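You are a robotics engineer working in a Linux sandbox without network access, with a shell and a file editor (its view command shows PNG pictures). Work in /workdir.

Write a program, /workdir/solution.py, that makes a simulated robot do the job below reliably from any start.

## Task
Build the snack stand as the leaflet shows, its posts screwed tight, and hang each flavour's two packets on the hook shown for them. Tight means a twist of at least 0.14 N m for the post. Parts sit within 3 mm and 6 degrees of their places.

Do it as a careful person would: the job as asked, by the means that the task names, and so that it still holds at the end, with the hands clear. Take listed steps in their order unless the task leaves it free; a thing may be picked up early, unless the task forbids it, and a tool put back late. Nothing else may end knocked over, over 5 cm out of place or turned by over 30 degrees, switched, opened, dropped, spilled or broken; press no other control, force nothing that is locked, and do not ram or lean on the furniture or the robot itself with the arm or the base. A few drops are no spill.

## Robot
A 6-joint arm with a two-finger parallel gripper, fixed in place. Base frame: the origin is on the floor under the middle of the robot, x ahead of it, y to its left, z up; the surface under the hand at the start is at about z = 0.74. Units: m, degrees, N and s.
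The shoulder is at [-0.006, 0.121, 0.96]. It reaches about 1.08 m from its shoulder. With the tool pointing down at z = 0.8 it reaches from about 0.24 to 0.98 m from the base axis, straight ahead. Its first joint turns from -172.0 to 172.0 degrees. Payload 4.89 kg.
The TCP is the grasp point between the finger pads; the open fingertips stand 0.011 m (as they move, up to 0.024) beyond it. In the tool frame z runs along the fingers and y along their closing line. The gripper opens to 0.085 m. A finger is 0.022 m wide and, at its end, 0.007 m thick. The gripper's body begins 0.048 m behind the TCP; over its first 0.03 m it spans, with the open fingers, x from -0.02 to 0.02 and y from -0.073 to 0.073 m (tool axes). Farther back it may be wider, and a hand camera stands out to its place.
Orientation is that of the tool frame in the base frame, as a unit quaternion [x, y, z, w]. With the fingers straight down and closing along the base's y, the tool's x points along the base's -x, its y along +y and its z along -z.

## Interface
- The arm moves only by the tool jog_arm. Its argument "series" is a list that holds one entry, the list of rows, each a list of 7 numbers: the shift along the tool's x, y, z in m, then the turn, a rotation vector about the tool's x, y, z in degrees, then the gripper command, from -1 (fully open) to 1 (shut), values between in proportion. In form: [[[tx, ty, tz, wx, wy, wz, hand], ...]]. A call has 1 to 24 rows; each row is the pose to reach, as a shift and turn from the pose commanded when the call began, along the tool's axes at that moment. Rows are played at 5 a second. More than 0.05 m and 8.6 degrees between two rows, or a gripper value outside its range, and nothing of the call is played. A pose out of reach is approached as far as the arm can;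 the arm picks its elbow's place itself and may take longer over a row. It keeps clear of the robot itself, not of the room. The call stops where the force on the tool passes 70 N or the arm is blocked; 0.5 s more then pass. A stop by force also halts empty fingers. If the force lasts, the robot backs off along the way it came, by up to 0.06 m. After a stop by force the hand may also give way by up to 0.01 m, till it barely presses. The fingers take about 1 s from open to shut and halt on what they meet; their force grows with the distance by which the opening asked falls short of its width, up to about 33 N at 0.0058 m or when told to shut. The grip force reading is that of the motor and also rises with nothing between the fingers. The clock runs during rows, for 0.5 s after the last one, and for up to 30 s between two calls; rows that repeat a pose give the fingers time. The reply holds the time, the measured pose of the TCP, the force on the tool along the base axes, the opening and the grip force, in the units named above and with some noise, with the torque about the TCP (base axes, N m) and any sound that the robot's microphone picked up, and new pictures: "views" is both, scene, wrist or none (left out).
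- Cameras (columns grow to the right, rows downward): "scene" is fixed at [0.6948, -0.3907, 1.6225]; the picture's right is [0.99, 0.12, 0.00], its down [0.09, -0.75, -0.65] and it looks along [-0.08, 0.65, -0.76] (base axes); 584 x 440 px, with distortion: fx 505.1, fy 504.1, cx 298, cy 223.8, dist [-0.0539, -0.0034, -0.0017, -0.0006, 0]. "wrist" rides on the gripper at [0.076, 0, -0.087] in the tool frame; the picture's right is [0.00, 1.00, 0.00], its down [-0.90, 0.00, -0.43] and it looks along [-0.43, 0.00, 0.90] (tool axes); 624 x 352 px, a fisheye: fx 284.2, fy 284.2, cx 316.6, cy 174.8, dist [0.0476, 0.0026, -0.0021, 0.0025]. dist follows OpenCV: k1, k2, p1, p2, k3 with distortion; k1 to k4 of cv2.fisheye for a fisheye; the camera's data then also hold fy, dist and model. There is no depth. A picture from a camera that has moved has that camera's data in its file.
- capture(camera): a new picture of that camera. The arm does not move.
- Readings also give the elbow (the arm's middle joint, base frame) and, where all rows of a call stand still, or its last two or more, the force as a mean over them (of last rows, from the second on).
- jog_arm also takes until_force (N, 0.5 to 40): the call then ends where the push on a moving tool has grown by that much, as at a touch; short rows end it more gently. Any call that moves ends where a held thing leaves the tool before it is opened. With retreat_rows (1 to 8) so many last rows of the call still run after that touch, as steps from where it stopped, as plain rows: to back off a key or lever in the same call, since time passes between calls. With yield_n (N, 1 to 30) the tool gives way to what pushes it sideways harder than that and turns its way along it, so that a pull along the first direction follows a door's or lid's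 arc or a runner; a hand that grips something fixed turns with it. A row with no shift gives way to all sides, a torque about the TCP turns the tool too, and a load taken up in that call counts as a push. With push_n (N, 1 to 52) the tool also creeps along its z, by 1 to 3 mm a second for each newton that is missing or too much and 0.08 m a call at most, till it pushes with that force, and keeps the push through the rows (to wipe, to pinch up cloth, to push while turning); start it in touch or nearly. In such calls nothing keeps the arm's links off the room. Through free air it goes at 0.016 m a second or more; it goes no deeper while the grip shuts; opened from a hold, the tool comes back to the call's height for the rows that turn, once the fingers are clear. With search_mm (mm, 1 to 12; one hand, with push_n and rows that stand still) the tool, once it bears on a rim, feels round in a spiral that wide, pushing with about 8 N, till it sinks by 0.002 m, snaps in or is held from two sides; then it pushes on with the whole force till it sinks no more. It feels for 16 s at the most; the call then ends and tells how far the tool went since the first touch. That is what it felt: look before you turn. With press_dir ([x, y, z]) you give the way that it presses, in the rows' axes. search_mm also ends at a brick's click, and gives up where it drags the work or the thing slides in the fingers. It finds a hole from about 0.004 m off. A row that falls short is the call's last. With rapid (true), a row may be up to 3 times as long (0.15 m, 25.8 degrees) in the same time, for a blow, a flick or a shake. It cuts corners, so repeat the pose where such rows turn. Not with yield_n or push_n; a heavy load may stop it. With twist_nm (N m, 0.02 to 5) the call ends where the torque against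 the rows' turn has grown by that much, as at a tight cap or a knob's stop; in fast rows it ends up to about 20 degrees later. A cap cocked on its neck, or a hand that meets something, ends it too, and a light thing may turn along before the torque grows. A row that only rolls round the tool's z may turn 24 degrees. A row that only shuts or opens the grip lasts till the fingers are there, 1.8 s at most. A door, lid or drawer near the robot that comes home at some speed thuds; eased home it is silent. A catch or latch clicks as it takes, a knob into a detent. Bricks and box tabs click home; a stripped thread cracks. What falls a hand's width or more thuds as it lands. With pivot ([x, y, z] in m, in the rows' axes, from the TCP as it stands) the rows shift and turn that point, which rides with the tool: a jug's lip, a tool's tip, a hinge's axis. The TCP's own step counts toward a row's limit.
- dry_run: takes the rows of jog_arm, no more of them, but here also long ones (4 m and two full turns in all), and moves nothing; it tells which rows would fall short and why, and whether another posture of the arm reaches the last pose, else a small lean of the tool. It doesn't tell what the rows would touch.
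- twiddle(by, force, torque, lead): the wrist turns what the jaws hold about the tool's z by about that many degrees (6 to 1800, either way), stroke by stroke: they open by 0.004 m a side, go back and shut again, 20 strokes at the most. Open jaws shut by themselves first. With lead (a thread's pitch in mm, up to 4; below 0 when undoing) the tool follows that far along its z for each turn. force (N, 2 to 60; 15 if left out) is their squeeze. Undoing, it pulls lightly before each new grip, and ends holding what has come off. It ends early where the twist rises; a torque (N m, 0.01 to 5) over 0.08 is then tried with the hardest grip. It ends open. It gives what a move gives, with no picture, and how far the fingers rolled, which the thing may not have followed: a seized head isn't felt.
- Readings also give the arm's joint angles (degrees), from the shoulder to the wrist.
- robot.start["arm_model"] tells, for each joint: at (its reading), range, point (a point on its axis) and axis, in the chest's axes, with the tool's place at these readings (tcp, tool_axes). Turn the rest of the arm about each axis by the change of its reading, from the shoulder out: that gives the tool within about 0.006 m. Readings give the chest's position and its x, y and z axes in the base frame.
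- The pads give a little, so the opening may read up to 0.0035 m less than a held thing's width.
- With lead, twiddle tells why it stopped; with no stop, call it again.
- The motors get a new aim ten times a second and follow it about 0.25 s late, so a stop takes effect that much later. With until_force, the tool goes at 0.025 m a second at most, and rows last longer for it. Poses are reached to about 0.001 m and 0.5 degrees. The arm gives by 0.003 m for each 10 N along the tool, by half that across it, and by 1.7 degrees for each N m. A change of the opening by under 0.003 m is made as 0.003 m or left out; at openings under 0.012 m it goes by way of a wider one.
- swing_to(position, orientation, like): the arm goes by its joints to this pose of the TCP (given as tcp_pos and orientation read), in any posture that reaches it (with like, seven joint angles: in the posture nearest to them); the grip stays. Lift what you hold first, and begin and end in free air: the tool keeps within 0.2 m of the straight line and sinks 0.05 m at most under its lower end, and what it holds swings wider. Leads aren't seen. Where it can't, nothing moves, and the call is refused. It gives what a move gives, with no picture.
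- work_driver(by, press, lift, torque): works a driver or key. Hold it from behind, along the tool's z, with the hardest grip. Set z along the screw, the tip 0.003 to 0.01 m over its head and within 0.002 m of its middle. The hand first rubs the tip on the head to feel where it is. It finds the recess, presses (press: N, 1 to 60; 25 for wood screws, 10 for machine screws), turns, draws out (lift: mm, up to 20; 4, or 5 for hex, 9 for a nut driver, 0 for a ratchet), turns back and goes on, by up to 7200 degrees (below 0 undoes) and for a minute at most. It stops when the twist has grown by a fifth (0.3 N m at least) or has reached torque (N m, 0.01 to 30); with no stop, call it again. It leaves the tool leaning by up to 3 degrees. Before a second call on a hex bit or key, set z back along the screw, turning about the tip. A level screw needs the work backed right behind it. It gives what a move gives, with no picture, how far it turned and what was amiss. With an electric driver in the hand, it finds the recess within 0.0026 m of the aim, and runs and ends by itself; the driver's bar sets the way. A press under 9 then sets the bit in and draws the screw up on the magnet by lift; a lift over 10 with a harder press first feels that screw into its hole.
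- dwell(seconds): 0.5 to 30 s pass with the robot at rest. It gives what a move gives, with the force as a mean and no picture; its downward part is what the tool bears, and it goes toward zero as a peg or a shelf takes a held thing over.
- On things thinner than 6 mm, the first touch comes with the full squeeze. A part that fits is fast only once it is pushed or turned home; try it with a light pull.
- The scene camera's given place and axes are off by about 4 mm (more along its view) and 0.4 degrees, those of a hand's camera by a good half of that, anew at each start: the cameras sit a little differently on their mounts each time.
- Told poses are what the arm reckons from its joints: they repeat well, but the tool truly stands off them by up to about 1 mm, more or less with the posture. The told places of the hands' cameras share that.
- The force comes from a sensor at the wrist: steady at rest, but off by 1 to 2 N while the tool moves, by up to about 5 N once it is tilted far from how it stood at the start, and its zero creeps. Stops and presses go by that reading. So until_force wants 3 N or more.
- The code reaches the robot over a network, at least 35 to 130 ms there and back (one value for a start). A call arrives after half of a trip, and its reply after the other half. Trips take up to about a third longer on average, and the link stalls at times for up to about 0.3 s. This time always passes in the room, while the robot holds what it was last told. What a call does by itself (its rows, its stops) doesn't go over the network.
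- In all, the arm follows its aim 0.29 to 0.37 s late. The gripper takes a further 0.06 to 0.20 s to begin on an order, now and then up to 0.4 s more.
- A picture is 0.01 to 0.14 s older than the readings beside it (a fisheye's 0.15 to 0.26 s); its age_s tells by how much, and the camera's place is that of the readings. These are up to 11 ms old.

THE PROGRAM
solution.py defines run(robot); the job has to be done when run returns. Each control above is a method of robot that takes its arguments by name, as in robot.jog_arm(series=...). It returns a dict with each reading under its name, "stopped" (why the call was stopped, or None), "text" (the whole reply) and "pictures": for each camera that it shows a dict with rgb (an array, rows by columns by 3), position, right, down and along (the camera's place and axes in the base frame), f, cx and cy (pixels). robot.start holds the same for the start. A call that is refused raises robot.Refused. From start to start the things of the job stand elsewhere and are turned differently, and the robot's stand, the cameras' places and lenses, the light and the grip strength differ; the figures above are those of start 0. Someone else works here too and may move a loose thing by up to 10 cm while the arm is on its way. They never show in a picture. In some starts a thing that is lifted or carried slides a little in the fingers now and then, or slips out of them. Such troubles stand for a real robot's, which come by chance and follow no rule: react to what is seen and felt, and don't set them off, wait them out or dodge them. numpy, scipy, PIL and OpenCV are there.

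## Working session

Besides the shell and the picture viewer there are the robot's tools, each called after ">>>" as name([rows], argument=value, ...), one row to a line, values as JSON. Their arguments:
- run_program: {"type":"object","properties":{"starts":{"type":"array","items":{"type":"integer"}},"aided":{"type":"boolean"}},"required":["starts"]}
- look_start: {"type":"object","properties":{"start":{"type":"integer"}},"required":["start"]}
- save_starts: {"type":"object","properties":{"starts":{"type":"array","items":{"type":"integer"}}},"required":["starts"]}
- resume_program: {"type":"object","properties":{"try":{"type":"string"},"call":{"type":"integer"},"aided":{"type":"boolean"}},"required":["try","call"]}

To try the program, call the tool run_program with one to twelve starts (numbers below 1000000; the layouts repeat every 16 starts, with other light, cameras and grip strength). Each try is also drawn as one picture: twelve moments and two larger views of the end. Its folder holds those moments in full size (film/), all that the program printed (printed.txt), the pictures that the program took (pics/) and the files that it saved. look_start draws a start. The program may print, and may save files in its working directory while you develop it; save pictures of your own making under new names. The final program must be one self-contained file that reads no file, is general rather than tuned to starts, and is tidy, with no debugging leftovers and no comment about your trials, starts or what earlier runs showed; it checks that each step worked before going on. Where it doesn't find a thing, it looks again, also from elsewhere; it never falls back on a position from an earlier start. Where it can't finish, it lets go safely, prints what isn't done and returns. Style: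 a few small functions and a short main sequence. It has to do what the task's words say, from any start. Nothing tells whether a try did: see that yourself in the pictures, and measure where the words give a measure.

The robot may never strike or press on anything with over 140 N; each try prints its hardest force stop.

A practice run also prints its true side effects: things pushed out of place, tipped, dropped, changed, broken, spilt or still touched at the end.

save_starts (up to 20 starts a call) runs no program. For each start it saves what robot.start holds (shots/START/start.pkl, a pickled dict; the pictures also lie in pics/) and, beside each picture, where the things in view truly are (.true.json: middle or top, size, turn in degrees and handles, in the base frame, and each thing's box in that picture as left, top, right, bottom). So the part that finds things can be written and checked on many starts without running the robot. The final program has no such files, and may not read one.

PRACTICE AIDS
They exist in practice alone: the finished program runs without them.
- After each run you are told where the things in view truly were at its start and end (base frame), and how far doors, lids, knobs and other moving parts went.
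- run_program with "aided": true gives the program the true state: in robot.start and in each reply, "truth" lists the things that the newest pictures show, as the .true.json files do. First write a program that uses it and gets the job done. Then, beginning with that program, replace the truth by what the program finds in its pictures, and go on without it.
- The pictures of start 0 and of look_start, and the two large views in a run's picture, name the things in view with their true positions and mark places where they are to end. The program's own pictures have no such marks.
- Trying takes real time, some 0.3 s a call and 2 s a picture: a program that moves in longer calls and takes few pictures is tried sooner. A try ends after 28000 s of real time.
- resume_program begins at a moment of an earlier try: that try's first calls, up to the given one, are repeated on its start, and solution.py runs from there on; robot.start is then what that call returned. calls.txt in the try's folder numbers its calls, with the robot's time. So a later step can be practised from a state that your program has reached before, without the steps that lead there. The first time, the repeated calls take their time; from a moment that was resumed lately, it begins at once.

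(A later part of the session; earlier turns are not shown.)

```bash
cd /workdir && cat build.sh && wc -l src/* && cat src/a_head.py src/b_shapes.py src/c_view.py
```

```text
#!/bin/bash
# build.sh [dev]: concatenates src into solution.py; "dev" appends the logging shim
cd /workdir; cat src/*.py > solution.py
[ -n "$1" ] && cat dev/shim.py >> solution.py; [ -n "$2" ] && cat dev/$2.py >> solution.py
python3 -c "import ast;ast.parse(open('solution.py').read())" && wc -l solution.py
   91 src/a_head.py
  144 src/b_shapes.py
  253 src/c_view.py
  217 src/d_search.py
  161 src/e_arm.py
  242 src/f_plan.py
  229 src/g_bench.py
  172 src/h_hand.py
  307 src/i_job.py
 1816 total
"""Builds the snack stand: posts, rail, hooks, two rounds of packets, head sign.

Every thing is a set of coloured convex parts. The same parts are used to find it
in the hand camera's pictures, to measure it in the fingers, and to keep clear of it.
Poses are 4 x 4 matrices in metres; shapes and offsets are written in millimetres.
"""
import contextlib
import itertools
from functools import cached_property, lru_cache

import cv2
import numpy as np
from numpy.linalg import inv as inverse
from scipy.ndimage import map_coordinates
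from scipy.spatial import ConvexHull
from scipy.spatial.transform import Rotation

cv2.setNumThreads(1)

MM = 0.001
TABLE = 0.74
UP = np.array([0.0, 0.0, 1.0])
FLAVOURS = ("blue", "black", "orange")  # aloo, pudina, ratlami: left to right on the leaflet
SEATS = (-79, 0, 79)


class Trouble(Exception):
    """A step did not work out."""


class OutOfReach(Trouble):
    """The arm did not get where it was told."""


# ---------------------------------------------------------------- poses

def pose(position=(0, 0, 0), rotation=np.eye(3)):
    matrix = np.eye(4)
    matrix[:3, :3], matrix[:3, 3] = rotation, position
    return matrix


def shift(x=0, y=0, z=0):
    return pose(np.array([x, y, z]) * MM)


def turn(axis, degrees):
    c, s = np.cos(np.radians(degrees)), np.sin(np.radians(degrees))
    i, j = {"x": (1, 2), "y": (2, 0), "z": (0, 1)}[axis]
    matrix = np.eye(4)
    matrix[i, i], matrix[i, j], matrix[j, i], matrix[j, j] = c, -s, s, c
    return matrix


def twist(step):
    """The pose given by a shift in millimetres and a rotation vector in degrees."""
    return pose(np.array(step[:3]) * MM, cv2.Rodrigues(np.radians(np.array(step[3:], float)))[0])


def untwist(matrix):
    return np.r_[matrix[:3, 3] / MM, Rotation.from_matrix(matrix[:3, :3]).as_rotvec(degrees=True)]


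def carry(matrix, points):
    return points @ matrix[:3, :3].T + matrix[:3, 3]


def unit(vectors):
    return vectors / (np.linalg.norm(vectors, axis=-1, keepdims=True) + 1e-12)


def cross(a, b):
    return np.array([a[1] * b[2] - a[2] * b[1], a[2] * b[0] - a[0] * b[2], a[0] * b[1] - a[1] * b[0]])


def gap(a, b):
    """The distance between two poses in millimetres."""
    return np.linalg.norm(a[:3, 3] - b[:3, 3]) / MM


def bearing(vector):
    return np.degrees(np.arctan2(vector[1], vector[0]))


def is_upright(matrix):
    return matrix[2, 2] > 0.9


def angle(a, b):
    return np.degrees(np.arccos(np.clip(unit(a) @ unit(b), -1, 1)))


# ---------------------------------------------------------------- shapes

class Part:
    """A convex piece of one colour. Pieces without a colour only hide and block."""

    def __init__(self, colour, corners):
        self.colour = colour
        self.hull = ConvexHull(np.array(corners, float) * MM)
        self.corners = self.hull.points[self.hull.vertices]
        self.planes = np.unique(self.hull.equations.round(6), axis=0)
        self.centre = self.corners.mean(0)
        self.radius = np.linalg.norm(self.corners - self.centre, axis=1).max()

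    @cached_property
    def skin(self):
        """Points spread over the surface, the closer the smaller the piece is."""
        spacing, triangles = max(4 * MM, self.radius / 16), self.hull.points[self.hull.simplices]
        points = []
        for triangle in triangles:
            n = int(np.linalg.norm(triangle - np.roll(triangle, 1, 0), axis=1).max() / spacing) + 1
            points.append(np.array([(i, j, n - i - j) for i in range(n + 1) for j in range(n + 1 - i)]) @ triangle / n)
        points = np.concatenate([self.corners, *points])
        return points[np.unique((points / spacing).round(), axis=0, return_index=True)[1]]

    def outline(self, eye):
        """Both ends of the edges that bound the piece as seen from eye."""
        hull = self.hull
        facing = hull.equations[:, :3] @ eye + hull.equations[:, 3] > 0
        face, corner = np.nonzero(facing[:, None] & ~facing[hull.neighbors])
        return [hull.points[hull.simplices[face, (corner + k) % 3]] for k in (1, 2)]


def grid(*values):
    return list(itertools.product(*map(np.atleast_1d, values)))


def box(colour, xs, ys, zs):
    return Part(colour, grid(xs, ys, zs))


def rod(colour, start, end, diameter, end_diameter=None):
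    axis = unit(np.subtract(end, start))
    a = unit(np.cross(axis, np.eye(3)[np.argmin(abs(axis))]))
    phases = np.arange(16)[:, None] * np.pi / 8
    ring = 0.506 * (np.cos(phases) * a + np.sin(phases) * np.cross(axis, a))
    return Part(colour, np.r_[start + ring * diameter, end + ring * (end_diameter or diameter)])


def pouch(colour, *sections):
    """A stretch of a packet's body from (height, thickness) sections shaped like a lens."""
    return Part(colour, [(x, side * (1 + (thickness / 2 - 1) * (1 - (x / 29) ** 2)), z)
                         for z, thickness in sections for x in np.linspace(-29, 29, 7) for side in (-1, 1)])


def sheet(xs, heights):
    """Points on the leaflet, which leans back."""
    return [(x, height / 2 - 96, height * 0.866) for x in xs for height in heights]


def packet_parts(colour):
    return [box(colour, (-29, 29), (-1, 1), (78, 108)), pouch(colour, (78, 2), (66, 11), (54, 15)),
            pouch("white", (54, 15), (43, 17)), pouch(colour, (43, 17), (0, 17)),
            rod("not " + colour, (0, -0.1, HOLE), (0, 0.1, HOLE), 11.2)]


ENDS, HOLE = (-118, 118), 93  # where the posts stand, and how high a packet's hole is
BOARDS = ("hook board", "packet board")
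FIXTURES, FLAT = (*BOARDS, "leaflet"), (*BOARDS, "foot")
SHAPES = {
    "foot": [box("red", (-135, 135), (-62.5, 62.5), (4, 8))]
    + [rod("not red", (x, 37.5, 8), (x, 37.5, 23), 8) for x in ENDS],
    "post": [rod("pale", (0, 0, 0), (0, 0, 114), 16), rod("black", (0, 0, 114), (0, 0, 130), 25),
             rod("metal", (0, 0, 130), (0, 0, 159), 9), rod("metal", (0, 0, 159), (0, 0, 167), 9, 4)],
    "rail": [box("red", (-110, 110), (-3, 3), (0, 20))] + [rod("red", (x, 0, 0), (x, 0, 20), 19) for x in ENDS]
    + [box("red", (x + d - 2, x + d + 2), (-3, 3), (20, 24)) for x in SEATS for d in (-12.3, 12.3)],
    "hook": [box("metal", (-9, 9), (-2.5, 2.5), (2, 17)), box("metal", (-9, 9), (-6.5, 6.5), (-19, 2)),
             rod("wire", (0, -6, -11), (0, -70, -11), 4), rod("wire", (0, -70, -11), (0, -82, -7.5), 4)],
    "sign": [box("yellow", (-128, 128), (-2, 2), (20, 73))]
    + [rod("yellow", (x, 0, 0), (x, 0, 20), 17) for x in ENDS],
    "hook board": [box("wood", (-135, 135), (-125, 125), (0, 10)), box(None, (-105, 105), (-34, -28), (10, 40))],
    "packet board": [box("wood", (-125, 125), (-110, 110), (0, 10))]
    + [box(None, (-120, 120), (y - 18, y + 18), (10, 28)) for y in (-80, -5)],
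    "leaflet": [Part(None, [*sheet((-210, 210), (0, 306)), (-210, 97, 0), (210, 97, 0)]),
                Part("red", [*sheet((73, 196), (20, 76)), (135, -73, 42.5)])],
    **{colour: packet_parts(colour) for colour in FLAVOURS},
}


@lru_cache(None)
def squeezed(kind, width):
    """The parts of a packet that is pressed to this width."""
    return [Part(part.colour, part.corners / MM * (width / 58, 58 / width, 1)) for part in SHAPES[kind]]


def fingertip(width):
    """How far the fingertips stand beyond the TCP at this opening."""
    return 24.5 - 57.15 + np.sqrt(57.15 ** 2 - (width / 2 - 5.3) ** 2)


@lru_cache(None)
def hand_parts(width):
    """Pads, fingers, links and palm in the tool's frame at an opening in whole millimetres."""
    half, tip = width / 2 + 0.15, fingertip(width)
    pad = [(-11, tip), (7, tip), (11, tip - 3.7), (11, tip - 37.5), (-11, tip - 37.5)]
    links = [(8, [(half + 7, tip - 6), (half + 13, tip - 8), (half + 14, tip - 40), (half + 7, tip - 40)]),
             (14, [(half + 2, tip - 39), (half + 31, tip - 41), (half + 31, tip - 54), (half + 2, tip - 54)]),
             (20, [(half + 1, tip - 44), (half + 13, tip - 40), (20, -95), (6, -95)]),
             (14, [(half + 20, tip - 48), (half + 31, tip - 48), (68, -95), (50, -100)])]
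    return ([Part("black", [(x, side * y, z) for x, z in pad for y in (half, half + 6.5)]) for side in (-1, 1)]
            + [Part(None, [(x, side * y, z) for x in (-depth, depth) for y, z in outline])
               for side in (-1, 1) for depth, outline in links]
            + [box(None, (-21, 21), (-40, 40), (-100, -57))])


class Thing:
    def __init__(self, kind, where, parts=None):
        self.kind, self.pose, self.parts = kind, where, parts or SHAPES[kind]
        self.share = 0  # of its outline, when it was found

    def point(self, x=0, y=0, z=0):
        return carry(self.pose, np.array([x, y, z]) * MM)

    def centre(self):
        corners = np.concatenate([part.corners for part in self.parts])
        return carry(self.pose, (corners.min(0) + corners.max(0)) / 2)

    def skin(self):
        return carry(self.pose, np.concatenate([part.skin for part in self.parts]))

    def set_on_table(self, within=3):
        """Lets a thing that is at about the table's height rest just on it."""
        height = self.skin()[:, 2].min() - TABLE
        if height < within * MM:
            self.pose = pose(-height * UP) @ self.pose

    def distances(self, points):
        """How far each point is outside the thing, in millimetres; a little less near corners."""
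        local, least = carry(inverse(self.pose), points), np.full(len(points), 50 * MM)
        for part in self.parts:
            near = np.nonzero(((local - part.centre) ** 2).sum(1) < (part.radius + 30 * MM) ** 2)[0]
            least[near] = np.minimum(least[near], (part.planes[:, :3] @ local[near].T + part.planes[:, 3:]).max(0))
        return least / MM


# ---------------------------------------------------------------- pictures

# Each colour as soft ranges (out, in, in, out) of hue, saturation, value and chroma, the table being grey.
# Relief is how far a pixel differs from its surroundings.
COLOURS = {
    "red": dict(hue=(-35, -25, 7, 12), saturation=(0.15, 0.3), chroma=(0.08, 0.16)),
    "orange": dict(hue=(5, 10, 20, 25), saturation=(0.15, 0.3), chroma=(0.08, 0.16)),
    "wood": dict(hue=(20, 25, 37, 42), saturation=(0.18, 0.28), chroma=(0.05, 0.1)),
    "yellow": dict(hue=(36, 42, 85, 95), saturation=(0.3, 0.45), chroma=(0.06, 0.12)),
    "blue": dict(hue=(214, 220, 250, 265), saturation=(0.17, 0.28), chroma=(0.06, 0.12)),
    "black": dict(value=(0.58, 0.38), chroma=(0.16, 0.1)),
    "white": dict(saturation=(0.25, 0.15), value=(0.4, 0.6)),
    "metal": dict(saturation=(0.3, 0.12), value=(0.25, 0.4)),
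    "pale": dict(saturation=(0.5, 0.3), value=(0.15, 0.3)),
    "wire": dict(saturation=(0.35, 0.15), value=(0.2, 0.35), relief=(0.03, 0.1)),
    "table": dict(saturation=(0.08, 0.04), value=(0.4, 0.55)),
}


class Lens:
    """What is learnt about the hand camera: its true seat and the table's colour in it."""

    def __init__(self):
        self.seat = np.eye(4)
        self.grey = np.full(3, 175.0)

    def balance(self, views):
        """Takes the commonest pale colour next to the colourful things for the table's."""
        samples = []
        for view in views:
            _, saturation, value = cv2.split(cv2.cvtColor(view.rgb, cv2.COLOR_RGB2HSV))
            near = cv2.dilate(((saturation > 110) & (value > 80)).astype(np.uint8), np.ones((41, 41)))
            samples.append(cv2.blur(view.rgb, (5, 5))[(near > 0) & (saturation < 70) & (value > 90)][::5])
        pale = np.concatenate(samples).astype(float)
        tint = pale[:, [0, 2]] / pale[:, [1]]
        counts, *bins = np.histogram2d(*tint.T, bins=60, range=[(0.7, 1.3)] * 2)
        peak = np.unravel_index(cv2.blur(counts, (3, 3)).argmax(), counts.shape)
        common = abs(tint - [edges[i] + 0.005 for edges, i in zip(bins, peak)]).max(1) < 0.025
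        self.grey = np.percentile(pale[common], 65, axis=0)
        for view in views:
            view.maps.clear()


class View:
    """One picture of the hand camera, with the hand's place."""

    def __init__(self, reply, lens):
        self.data = reply["pictures"]["wrist"]
        self.rgb, self.lens, self.maps = self.data["rgb"], lens, {}
        axes = np.array([self.data[name] for name in ("right", "down", "along")]).T
        self.told = pose(self.data["position"], Rotation.from_matrix(axes).as_matrix())
        self.hand = Thing("hand", tool_pose(reply), hand_parts(round(reply["gripper_width"] / MM)))

    @property
    def eye(self):
        return (self.told @ self.lens.seat)[:3, 3]

    def project(self, points):
        x, y, z = np.moveaxis(carry(inverse(self.told @ self.lens.seat), points), -1, 0)
        radius = np.hypot(x, y) + 1e-9
        a = np.minimum(np.arctan2(radius, z), 1.5)
        scale = a * np.polyval([*self.data["dist"][3::-1], 1], a * a) / radius
        return np.stack([self.data["f"] * x * scale + self.data["cx"],
                         self.data["fy"] * y * scale + self.data["cy"]], -1)

    def map(self, colour):
        """How well each pixel fits a colour, 0 to 255; "clear" is what the hand leaves open."""
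        if colour.startswith("not "):
            return 255 - self.map(colour[4:])
        if colour not in self.maps:
            self.maps[colour] = self.area_past([]) if colour == "clear" else self.colour_area(colour)
        return self.maps[colour]

    def colour_area(self, colour):
        balanced = cv2.GaussianBlur((self.rgb / self.lens.grey).astype(np.float32), (3, 3), 0.6)
        hue, saturation, value = cv2.split(cv2.cvtColor(balanced, cv2.COLOR_RGB2HSV))
        measures = dict(hue=(hue + 60) % 360 - 60, saturation=saturation, value=value, chroma=saturation * value)
        if "relief" in COLOURS[colour]:
            measures["relief"] = abs(balanced - cv2.medianBlur(self.rgb, 21) / self.lens.grey).max(2)
        fit = 255.0
        for name, bounds in COLOURS[colour].items():
            for out, within in (bounds[:2], bounds[:-3:-1])[:len(bounds) // 2]:
                fit = fit * np.clip((measures[name] - out) / (within - out), 0, 1)
        if "relief" in COLOURS[colour]:
            fit = cv2.morphologyEx(fit, cv2.MORPH_CLOSE, np.ones((3, 3)))
        return fit.astype(np.uint8)

    def area_past(self, screens):
        """The part of the picture that neither the hand nor these things cover."""
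        area = np.zeros(self.rgb.shape[:2], np.uint8)
        cv2.circle(area, (round(self.data["cx"]), round(self.data["cy"])), 305, 255, -1)
        for thing in (self.hand, *screens):
            for part in thing.parts:
                pixels = self.project(carry(thing.pose, part.corners if thing is self.hand else part.skin))
                cv2.fillConvexPoly(area, cv2.convexHull(pixels.round().astype(np.int32)), 0)
        return cv2.erode(area, np.ones((5, 5)), borderValue=0)


def tool_pose(reply):
    return pose(reply["tcp_pos"], Rotation.from_quat(reply["orientation"]).as_matrix())


def sample(image, pixels):
    pixels = pixels.astype(np.float32)
    return cv2.remap(image, pixels[..., 0], pixels[..., 1], cv2.INTER_LINEAR).astype(np.float32)


def first_hits(eye, rays, things):
    """How far each ray goes till it meets a part, and that part's colour."""
    distance, colour = np.full(len(rays), np.inf), np.full(len(rays), None)
    for thing in things:
        start, along = carry(inverse(thing.pose), eye), rays @ thing.pose[:3, :3]
        for part in thing.parts:
            offset = part.centre - start
            near = np.nonzero(offset @ offset - (along @ offset) ** 2 < part.radius ** 2)[0]
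            if len(near):
                slope = along[near] @ part.planes[:, :3].T + 1e-12
                reach = -(part.planes[:, :3] @ start + part.planes[:, 3]) / slope
                enter = np.where(slope < 0, reach, 0).max(1)
                hit = (enter < np.where(slope > 0, reach, np.inf).min(1)) & (enter < distance[near])
                distance[near[hit]] = enter[hit]
                colour[near[hit]] = "black" if thing.kind == "hand" else part.colour
    return distance, colour


# ---------------------------------------------------------------- measuring by outlines

class Outline:
    """The points of a thing's outline that a view should show against another colour."""

    def __init__(self, thing, view, others):
        self.thing, self.view = thing, view
        eye = carry(inverse(thing.pose), view.eye)
        points, outward, owners = [], [], []
        for part in (part for part in thing.parts if part.colour):
            a, b = part.outline(eye)
            spacing = max(0.014 * np.linalg.norm(part.centre - eye), part.radius / 20)
            ends = np.r_[0, np.cumsum(np.linalg.norm(b - a, axis=1))]
            steps = np.interp(np.arange(spacing / 2, ends[-1], spacing), ends, np.arange(len(ends)))
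            edge = steps.astype(int)
            spots = a[edge] + (b - a)[edge] * (steps % 1)[:, None]
            across = unit(np.cross((b - a)[edge], spots - eye))
            points.append(spots)
            outward.append(across * np.sign((across * (spots - part.centre)).sum(1))[:, None])
            owners += [part] * len(spots)
        points, colours = np.concatenate(points), np.array([part.colour for part in owners])
        distance = np.linalg.norm(points - eye, axis=1)
        outward = np.concatenate(outward) * distance[:, None] / view.data["f"]
        keep = sample(view.map("clear"), view.project(carry(thing.pose, points))[None])[0] > 250
        keep |= thing is view.hand
        scene = list(dict.fromkeys([thing, view.hand, *others]))
        for side in (-1, 2.5):
            depth, colour = first_hits(view.eye, unit(carry(thing.pose, points + side * outward) - view.eye), scene)
            keep &= depth > distance - np.where((side < 0) & (colour == colours), 25, 4) * MM
        keep &= np.array([own == f"not {behind}" if own.startswith("not ") else own != behind
                          for own, behind in zip(colours, colour)])
        self.points, self.outward, self.colours = points[keep], outward[keep], colours[keep]
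        self.owners = np.array([id(part) for part in owners])[keep]

    def pixels(self, offset=0):
        return self.view.project(carry(self.thing.pose, self.points + offset))

    def match(self, reach):
        """Looks across the outline, reach pixels each way, for the edge with the right colour inside."""
        pixels = self.pixels()
        self.normals = unit(self.pixels(self.outward) - pixels)
        offsets = np.arange(-reach - 2, reach + 2.1, 0.5)
        lines = pixels[:, None] + self.normals[:, None] * offsets[:, None]
        shades = sample(self.view.rgb, lines) / self.view.lens.grey
        contrast = np.linalg.norm(shades[:, 5:-3] - shades[:, 3:-5], axis=2)
        fits = np.zeros(lines.shape[:2])
        for colour in set(self.colours):
            fits[self.colours == colour] = sample(self.view.map(colour), lines[self.colours == colour]) / 255
        score = contrast * np.clip(fits[:, :-8] - 0.8 * fits[:, 8:], 0, 1)
        best = (score / (1 + (offsets[4:-4] / reach) ** 2)).argmax(1)
        rows = np.arange(len(best))
        around = np.clip(best[:, None] + np.arange(-3, 4), 0, contrast.shape[1] - 1)
        weights = contrast[rows[:, None], around]
        weights = np.clip(weights - 0.6 * weights.max(1, keepdims=True), 1e-9, None)
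        found = (offsets[4:-4][around] * weights).sum(1) / weights.sum(1)
        self.targets, self.valid = pixels + self.normals * found[:, None], score[rows, best] > 0.02

    def errors(self):
        return ((self.pixels() - self.targets) * self.normals).sum(1)[self.valid]


def adjust(outlines, place, spreads, reaches):
    """Finds the step for place(step) that lays the outlines on their edges; spreads bound each value."""
    spreads = np.array(spreads, float)
    step, free = np.zeros(len(spreads)), np.nonzero(spreads)[0]

    def errors(trial):
        place(trial)
        return np.concatenate([outline.errors() for outline in outlines])

    for reach in reaches:
        for outline in outlines:
            outline.match(reach)
        error = errors(step)
        slopes = np.array([errors(step + 0.1 * np.eye(len(step))[i]) - error for i in free]).T / 0.1
        prior, change = np.diag(4 / spreads[free] ** 2), np.zeros(len(free))
        for tolerance in np.geomspace(reach, reach / 4, 5):
            weighted = slopes.T / (1 + ((error + slopes @ change) / tolerance) ** 2) ** 2
            change = -np.linalg.solve(weighted @ slopes + prior, weighted @ error + prior @ step[free])
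        step[free] += change
        place(step)


def found_share(outlines, within):
    """How much of the outlines lies on edges; small parts count as much as large ones."""
    owners, counts = np.unique(np.concatenate([outline.owners for outline in outlines]), return_counts=True)
    hits = np.concatenate([outline.owners[outline.valid][abs(outline.errors()) < within] for outline in outlines])
    return np.average((hits == owners[:, None]).sum(1) / counts, weights=np.minimum(counts, 15))


def outlines_of(things, views, scene):
    outlines = (Outline(thing, view, scene) for thing in things for view in views)
    return [outline for outline in outlines if len(outline.points) > 2]


def measure(group, views, scene, spreads, frame=None, reaches=(6, 4, 2, 2)):
    """Moves a rigid group of things onto its outline and tells what share of the outline was found.

    The spreads are the likely shifts (mm) and turns (degrees) along the frame's axes.
    The share is nan for a group that is out of sight.
    """
    frame = pose(group[0].centre()) if frame is None else frame
    relative = [inverse(frame) @ thing.pose for thing in group]
    outlines = outlines_of(group, views, scene + group)

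    def place(step):
        moved = frame @ twist(step)
        for thing, local in zip(group, relative):
            thing.pose = moved @ local

    if sum(len(outline.points) for outline in outlines) < 15:
        return np.nan
    adjust(outlines, place, spreads, reaches)
    return found_share(outlines, 0.6 * reaches[-1])


def calibrate(lens, foot, views):
    """Finds the camera's true seat from the open fingers and from the foot, seen from many sides."""
    for reaches in ((12, 8, 5, 3), (3, 2, 2)):
        outlines = outlines_of([foot], views, []) + [Outline(view.hand, view, []) for view in views]
        seat, start = lens.seat, foot.pose

        def place(step):
            lens.seat = seat @ twist(step[:6])
            foot.pose = start @ shift(*step[6:8]) @ turn("z", step[8])

        adjust(outlines, place, (10, 10, 10, 2, 2, 2, 20, 20, 5), reaches)
```

```bash
cd /workdir && cat src/d_search.py src/e_arm.py
```

```text
# ---------------------------------------------------------------- searching

def around(half_x, half_y, z, count=4):
    xs, ys = np.linspace(-half_x, half_x, count + 2)[1:-1], np.linspace(-half_y, half_y, count + 2)[1:-1]
    return grid((-half_x, half_x), ys, z) + grid(xs, (-half_y, half_y), z)


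def packet_probes(colour):
    return [(colour, 3, grid((-24, -12, 12, 24), 0, (84, 102))), (colour, 2, grid((-23, 23), 0, (33, 66))),
            ("white", 1, grid((-20, -10, 0, 10, 20), 0, 48)),
            ("not " + colour, 3, grid((-37, 37), 0, (66, 102)) + grid((-20, 0, 20), 0, 118))]


# Spots on and beside each thing, as (colour, weight, points), that tell it from others.
PROBES = {
    "foot": [("red", 1, around(129, 57, 8)), ("not red", 1, around(142, 69, 8))],
    "post": [("black", 3, around(7, 7, 122, 2)), ("not black", 2, around(22, 22, 122, 2)),
             ("wire", 2, grid(0, 0, (50, 75, 100, 140, 150, 160)))],
    "rail": [("red", 1, grid(np.linspace(-123, 123, 12), 0, 12)),
             ("not red", 1, grid((-90, -30, 30, 90), (-16, 16), 12) + grid((-135, 135), 0, 12))],
    "hook": [("wire", 2, grid((-5, 5), 0, (0, -12, 12))), ("wire", 3, grid(0, range(-75, -10, 10), -11)),
             ("not wire", 3, grid((-18, 18), 0, (-8, 12)) + grid((-10, 10), (-70, -50, -30), -11)
              + grid(0, (-70, -50, -30), (-21, -1)) + [(0, 16, 0), (0, -94, -5)])],
    "sign": [("yellow", 1, grid(np.linspace(-123, 123, 8), 0, (26, 68)) + grid(ENDS, 0, 10)),
             ("not yellow", 1, grid((-136, 136), 0, 68) + grid((-90, -30, 30, 90), 0, 86))],
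    "hook board": [("wood", 1, around(129, 119, 10)), ("not wood", 1, around(142, 132, 10))],
    "packet board": [("wood", 1, around(119, 104, 10)), ("not wood", 1, around(132, 117, 10))],
    "leaflet": [("red", 2, sheet((-135, 0, 85, 135, 185), [25])), ("red", 1, sheet((-135, 0, 135), [112])),
                ("white", 2, sheet((-190, -80, -55, 55), (25, 112)))],
    **{colour: packet_probes(colour) for colour in FLAVOURS},
}

# How each thing usually stands or lies, above a point of the table.
RESTS = {
    **dict.fromkeys(FIXTURES + ("foot",), [shift()]),
    **dict.fromkeys(("post", "rail", "sign"), [shift(z=10)]),
    **dict.fromkeys(FLAVOURS, [shift(z=5), shift(0, -54, 12) @ turn("x", -90)]),
    "hook": [shift(z=40) @ turn("x", 2)],
}


class Chart:
    """Colours over a square of the table, level by level, as the views agree on them past the screens."""

    CELL = 3 * MM

    def __init__(self, views, centre, half, screens=()):
        self.views, self.levels, self.size = views, {}, int(2 * half / self.CELL)
        self.origin = np.array([centre[0] - half, centre[1] - half, TABLE])
        self.areas = [view.area_past(screens) for view in views]

    def cells(self, points):
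        return np.clip(((points - self.origin)[..., :2] / self.CELL).astype(np.int32), 0, self.size - 1)

    def level(self, colour, height):
        if (colour, height) not in self.levels:
            steps = np.arange(0, self.size + 2, 3) * self.CELL
            points = self.origin + np.stack(np.broadcast_arrays(steps[:, None], steps, height * MM), -1)
            fine = np.stack(np.meshgrid(*[np.arange(self.size) / 3] * 2), -1)
            total, seen = 0.0, 0.3
            for view, area in zip(self.views, self.areas):
                pixels = sample(view.project(points).astype(np.float32), fine)
                clear = sample(area, pixels) / 255
                total, seen = total + clear * sample(view.map(colour), pixels), seen + clear
            self.levels[colour, height] = (total / seen).astype(np.uint8)
        return self.levels[colour, height]


def agreement(kind, means):
    """The score for the mean fit, 0 to 255, of each group of a thing's probes."""
    weights = [weight for _, weight, _ in PROBES[kind]]
    return np.prod([(0.05 + mean / 268) ** (weight / sum(weights)) for mean, weight in zip(means, weights)], axis=0)


def rested(chart, kind, rest):
    """Sets a resting thing on each cell of its colour, turned every way; gives the best scores and poses."""
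    groups = [(colour, carry(rest, np.array(points) * MM)) for colour, _, points in PROBES[kind]]
    anchor = groups[0][1][0] * (1, 1, 0)
    extent = max(np.linalg.norm((points - anchor)[:, :2], axis=1).max() for _, points in groups)
    border = int(extent / chart.CELL) + 2
    levels = [[np.pad(chart.level(colour, 2 * round(z / MM / 2)), border) for z in points[:, 2]]
              for colour, points in groups]
    spread = np.ones((25, 25) if kind == "foot" else (3, 3))  # something may lie on the foot
    coloured = cv2.dilate(levels[0][0], spread)[border:-border, border:-border] > 70
    cells, width = np.flatnonzero(np.pad(coloured, border)), chart.size + 2 * border
    best, yaws = np.zeros((2, len(cells)))
    for yaw in np.linspace(0, 360, int(extent * 900), endpoint=False):
        means, spin = [], turn("z", yaw)[:2, :3].T / chart.CELL
        for maps, (_, points) in zip(levels, groups):
            offsets = ((points - anchor) @ spin).round().astype(int) @ (width, 1)
            hits = sum(level.take(cells + offset).astype(np.uint16) for level, offset in zip(maps, offsets))
            means.append(hits / np.float32(len(maps)))
        score = agreement(kind, means)
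        yaws[score > best] = yaw
        best = np.maximum(best, score)
    places = chart.origin + np.c_[cells // width - border, cells % width - border, 0 * cells] * chart.CELL
    return [(best[i], pose(places[i]) @ turn("z", yaws[i]) @ pose(-anchor) @ rest)
            for i in np.argsort(-best)[:1500] if best[i] > 0.35]


def tumbled(chart, kind, throws=100000, kept=400, steps=24):
    """Throws a thing at random on the cells of its colour and betters the best throws; gives scores and poses."""
    random, heights = np.random.default_rng(0), range(0, 210, round(chart.CELL / MM))
    solids = [np.stack([chart.level(colour, z) for z in heights], -1) for colour, _, _ in PROBES[kind]]
    probes = [np.array(points) * MM / chart.CELL for _, _, points in PROBES[kind]]
    middle, cells = probes[0].mean(0), np.argwhere(solids[0] > 90)
    corners = ConvexHull(Thing(kind, pose()).skin() / chart.CELL - middle)
    corners = corners.points[np.unique((corners.points @ random.normal(size=(3, 40))).argmax(0))]
    if not len(cells):
        return []

    def scores(places, turns):
        turns = turns.as_matrix()
        spots = (np.moveaxis(places[:, :, None] + turns @ (points - middle).T, 1, 0) for points in probes)
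        means = [map_coordinates(*pair, order=1, mode="nearest").mean(1) for pair in zip(solids, spots)]
        lowest = (places[:, 2:] + turns[:, 2] @ corners.T).min(1) * chart.CELL / MM
        return agreement(kind, means) * np.interp(lowest, (-9, -2, 12, 36, 180), (0.3, 1, 1, 0.9, 0.7))

    odds = (solids[0][tuple(cells.T)] / 255) ** 4 / (1 + (cells[:, 2] / 15) ** 2)
    turns = Rotation.from_quat(random.normal(size=(throws, 4)))
    places = random.choice(cells, throws, p=odds / odds.sum()) - turns.apply(random.choice(probes[0] - middle, throws))
    best = np.argsort(-scores(places, turns))[:kept]
    for size in np.geomspace(2, 0.4, 12):
        jolts = random.normal(size=(kept * steps, 6)) * np.tile(np.linspace(0, size, steps), kept)[:, None]
        places = places[best.repeat(steps)] + jolts[:, :3]
        turns = Rotation.from_rotvec(jolts[:, 3:] / 8) * turns[best.repeat(steps)]
        score = scores(places, turns)
        best = score.reshape(kept, steps).argmax(1) + steps * np.arange(kept)
    return [(score[i], pose(chart.origin + (places[i] - turns[i].apply(middle)) * chart.CELL, turns[i].as_matrix()))
            for i in best]


def guesses(chart, kind, anyhow=False):
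    """The likeliest distinct poses of such a thing, at its usual rest or lying anyhow, best first."""
    found = tumbled(chart, kind) if anyhow else [match for rest in RESTS[kind] for match in rested(chart, kind, rest)]
    marks = np.concatenate([part.corners[:1] for part in SHAPES[kind]])
    taken = np.zeros((0, *marks.shape))
    for score, where in sorted(found, key=lambda match: -match[0]):
        spots = carry(where, marks)
        if len(taken) < 100 and (np.linalg.norm(taken - spots, axis=2).max(1) > 20 * MM).all():
            taken = np.r_[taken, [spots]]
            yield score, Thing(kind, where)


LEVEL, LOOSE = (10, 10, 0, 0, 0, 10), (6, 6, 6, 12, 12, 12)
SURE, LIKELY, GONE = 0.7, 0.45, 0.35  # shares of an outline


def overlaps(thing, others):
    skin, below = thing.skin(), () if thing.kind in FIXTURES else FLAT
    return any((other.distances(skin) < 2).mean() > 0.2 for other in others if other.kind not in below)


def fit(thing, views, scene, spreads):
    """Settles a guess on its outline and tells the share found."""
    measure([thing], views, scene, spreads)
    share = measure([thing], views, scene, spreads, reaches=(3, 2))
    if thing.kind not in FIXTURES + FLAT:
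        thing.set_on_table()
    return np.nan_to_num(share)


def best_of(trials, count, known):
    """Up to count things that are apart from the known ones and each other, out of (merit, thing) pairs."""
    found = []
    for _, thing in sorted(trials, key=lambda trial: -trial[0]):
        if len(found) < count and not overlaps(thing, known + found):
            found.append(thing)
    return found


def find(kind, count, chart, known):
    """Up to count things of a kind, at their usual rest, that are none of the known ones."""
    spreads = (10, 10, 5, 5, 5, 10) if kind in FLAVOURS else LEVEL if kind in FIXTURES + FLAT else (10, 10, 3, 1, 1, 10)
    found, fair = [], []
    fresh = ((score, thing) for score, thing in guesses(chart, kind) if not overlaps(thing, known + found)
             and (kind not in FIXTURES or angle(thing.pose[:3, 1], thing.point() * (1, 1, 0)) < 90))
    for score, thing in itertools.islice(fresh, 6 + 2 * count):
        share = thing.share = fit(thing, chart.views, known + found, spreads)
        if share > SURE and kind not in BOARDS and not overlaps(thing, known + found):
            found.append(thing)
        elif share > LIKELY:
            fair.append((share + score, thing))
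        if len(found) == count:
            break
    return found + best_of(fair, count - len(found), known + found)


# Slim things, whose roll about their length a chart hardly tells: that axis, a point on it, and their sides.
SLIM = {"hook": ("y", (0, -40, -11), 4), "rail": ("x", (0, 0, 10), 4), "post": ("z", (0, 0, 0), 1)}


def rolls(thing):
    """A packet both ways round, or a slim thing with each of its sides turned up."""
    if thing.kind in FLAVOURS:
        return [thing, Thing(thing.kind, thing.pose @ shift(z=100) @ turn("y", 180))]
    if thing.kind not in SLIM:
        return [thing]
    axis, point, sides = SLIM[thing.kind]
    poses = [thing.pose @ shift(*point) @ turn(axis, degrees) @ inverse(shift(*point)) for degrees in range(360)]
    first = np.argmax([where[2, 0 if axis == "z" else 2] for where in poses])
    return [Thing(thing.kind, poses[(first + 90 * side) % 360]) for side in range(sides)]


def find_anyhow(kind, count, chart, known):
    """Up to count things of a kind that may have fallen and are none of the known ones."""
    trials, scene = [], [thing for thing in known if thing.kind != "foot"]
    for anyhow in (False, True):
        fresh = (guess for guess in guesses(chart, kind, anyhow) if not overlaps(guess[1], known))
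        for score, guess in itertools.islice(fresh, 2 + 2 * count + 4 * anyhow):
            for thing in rolls(guess):
                thing.share = fit(thing, chart.views, scene, LOOSE)
                if thing.share > LIKELY:
                    trials.append((thing.share + score / 2, thing))
    return best_of(trials, count, known)


# ---------------------------------------------------------------- the arm

DOWN = turn("y", 180)
SHOULDER = np.array([0.06, 0.0, 0.96])
STRETCH, ROLL, STEEP = 0.812, 168, -0.45  # limits of the arm's length, the wrist's roll, the tool's upward part
UPPER_ARM, FOREARM, REARING = 0.425, 0.392, 112  # their lengths, and how far the upper arm may be raised backward
EYE, SIGHT = np.array([0.076, 0, -0.087]), np.array([-0.43, 0, 0.903])  # the camera's place and view on the tool
WIDE = 85  # the widest opening
PRESS = 4  # newtons, for rubbing and wiping


class Posture:
    """How the arm stands for a pose of the tool."""

    def __init__(self, tool):
        outer = tool[:3, 3] - 0.2422 * tool[:3, 2]
        x, y, _ = outer - SHOULDER
        swing = np.arctan2(y, x) - np.arcsin(0.134 / max(np.hypot(x, y), 0.134))
        self.side = np.array([-np.sin(swing), np.cos(swing), 0])
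        link = unit(cross(tool[:3, 2], self.side))
        inner = outer - 0.1 * link - 0.134 * self.side
        self.stretch = np.linalg.norm(inner - SHOULDER)
        bend = np.arccos(min((UPPER_ARM ** 2 + self.stretch ** 2 - FOREARM ** 2) / (2 * UPPER_ARM * self.stretch), 1))
        rearing = bend + np.arcsin((inner - SHOULDER)[2] / self.stretch)
        elbow = SHOULDER + UPPER_ARM * (np.cos(rearing) * cross(self.side, UP) + np.sin(rearing) * UP)
        self.joints = [outer, outer - 0.1 * link, inner, elbow]
        self.roll = np.degrees(np.arctan2(link @ tool[:3, 1], -link @ tool[:3, 0]))
        self.slant = 4 * (1 + tool[2, 2]) ** 2
        self.strain = abs(self.roll) / 1000 + self.slant
        self.possible = bool(0.25 < self.stretch < STRETCH and abs(self.roll) < ROLL and np.degrees(rearing) < REARING
                             and abs(tool[:3, 2] @ self.side) < 0.8 and tool[2, 2] < STEEP)


def rolled(tool, roll):
    return tool @ turn("z", roll - Posture(tool).roll)


def lifted(tool, load, height):
    """The pose raised till the load's points are at that height, leaning outward where the arm is too short."""
    points = carry(tool, load)
    pivot, side = pose(points[points[:, 2].argmin()]), Posture(tool).side
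    for lean in range(45):
        high = pivot @ twist([0, 0, 0, *(-lean * side)]) @ inverse(pivot) @ tool
        high[2, 3] += max(height - carry(high, load)[:, 2].min(), 0)
        if Posture(high).stretch < STRETCH:
            break
    return high


def ascent(tool, load, height):
    """Poses straight up from this one till the load is at that height."""
    lowest = carry(tool, load)[:, 2].min()
    levels = np.linspace(lowest, height, max(int((height - lowest) / 0.04) + 2, 0))
    return [tool] + [lifted(tool, load, level) for level in levels[1:]]


def crossing(start, end):
    """Poses from one place to another that go round the base and keep the wrist's roll within its range."""
    ends = np.array([[*tool[:3, 3], *tool[:3, 2], Posture(tool).roll, np.hypot(*tool[:2, 3])] for tool in (start, end)])
    change = ends[1] - ends[0]
    turning = np.hypot(abs(change[6]) + abs(bearing(start[:3, 3]) - bearing(end[:3, 3])), angle(*ends[:, 3:6]))
    for values in np.linspace(*ends, int(max(np.linalg.norm(change[:3]) / 0.042, turning / 6)) + 2):
        values[:2] *= max(min(values[7], 0.55) / np.hypot(*values[:2]), 1)
        z = unit(values[3:6])
        y = unit(cross(z, (1, 0, 0)))
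        yield rolled(pose(values[:3], np.c_[cross(y, z), y, z]), values[6])


class Arm:
    """Moves the robot and keeps track of the pose and opening that it was told."""

    def __init__(self, robot):
        self.robot, self.reply, self.opening = robot, robot.start, WIDE
        self.aim = self.tool
        self.carried = None  # the width of what is being carried

    @property
    def tool(self):
        return tool_pose(self.reply)

    @property
    def width(self):
        return self.reply["gripper_width"] / MM

    def grips(self, width):
        """Whether the fingers press on something that wide."""
        return max(width - 9, width / 2) < self.width < width + 2 and self.reply["gripper_force"] > 0.8

    def jog(self, poses, views="none", **guard):
        """One call; gives the reason if it ended early."""
        steps = [untwist(inverse(self.aim) @ tool) for tool in poses]
        rows = [[*map(float, step * (MM, MM, MM, 1, 1, 1)), 1 - 2 * self.opening / WIDE] for step in steps]
        try:
            self.reply = self.robot.jog_arm(series=[rows], views=views, **guard)
        except self.robot.Refused as refusal:
            raise Trouble(refusal) from refusal
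        stopped = self.reply["stopped"] or ""
        free = not stopped and "push_n" not in guard
        short = free and gap(self.tool, poses[-1]) > 12
        self.aim = poses[-1] if free and not short and "out of reach" not in self.reply["text"] else self.tool
        if self.carried and not self.grips(self.carried):
            raise Trouble("the thing has slipped out of the fingers")
        if short:
            raise OutOfReach("the arm fell short")
        return stopped

    def follow(self, poses, stride=45, **guard):
        """Goes through the poses in strides of so many millimetres; tells whether a touch ended it."""
        rows = []
        for start, end in zip([self.aim, *poses], poses):
            step = untwist(inverse(start) @ end)
            effort = max(np.linalg.norm(step[:3]) / stride, np.linalg.norm(step[3:]) / 6.5)
            rows += [start @ twist(step * share) for share in np.linspace(0, 1, int(effort + 1.999))[1:]]
        for first in range(0, len(rows), 22):
            stopped = self.jog(rows[first:first + 22], **guard)
            if "left the tool" in stopped:  # a soft thing that gives may read so too; jog checks the grip
                steps = [np.linalg.norm(untwist(inverse(self.aim) @ row)) for row in rows[first:first + 22]]
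                return self.follow(rows[first + np.argmin(steps) + 1:], stride, **guard)
            if stopped and guard:
                return True
            if stopped:
                raise Trouble(stopped)
        return False

    def settle(self, tool):
        """Goes to a pose nearby and allows for what the readings show to be left."""
        self.follow([tool], stride=15)
        self.jog([tool] * 2)
        self.aim = self.aim @ twist(untwist(inverse(self.aim) @ self.tool) * 0.7)

    def rub(self, sweep):
        """Slides to and fro by a vector while pressing lightly."""
        shares = np.interp(np.arange(1, 25), (0, 6, 18, 24), (0, 1, -1, 0))
        self.jog([pose(share * sweep) @ self.aim for share in shares], push_n=PRESS, yield_n=PRESS)

    def wipe(self, vector):
        """Comes down on what is under the fingers and slides by a vector while pressing on it lightly."""
        press = max(PRESS + self.reply["contact_force"][2], 1)  # the sensor's zero moves as the tool leans
        self.follow([shift(z=-10) @ self.aim], stride=2.5, until_force=3)
        calls = int(np.linalg.norm(vector) / 0.06) + 1
        for _ in range(calls):
            self.jog([pose(share * vector / calls) @ self.aim for share in np.linspace(0, 1, 24)],
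                     push_n=press, yield_n=10, press_dir=(-self.aim[2, :3]).tolist())

    def grip(self, opening):
        self.opening, self.carried = opening, None
        for _ in range(4):
            if not self.jog([self.aim] * 3):
                break

    def picture(self):
        self.jog([self.aim] * 2, views="wrist")
        return self.reply

    def tighten(self):
        """Screws down what is between the fingers; tells whether it came tight."""
        self.reply = self.robot.twiddle(by=1800, lead=1.25, torque=0.2, force=20)
        self.aim, self.opening = self.tool, round(self.width)
        return "rose to the torque" in self.reply["text"]
```

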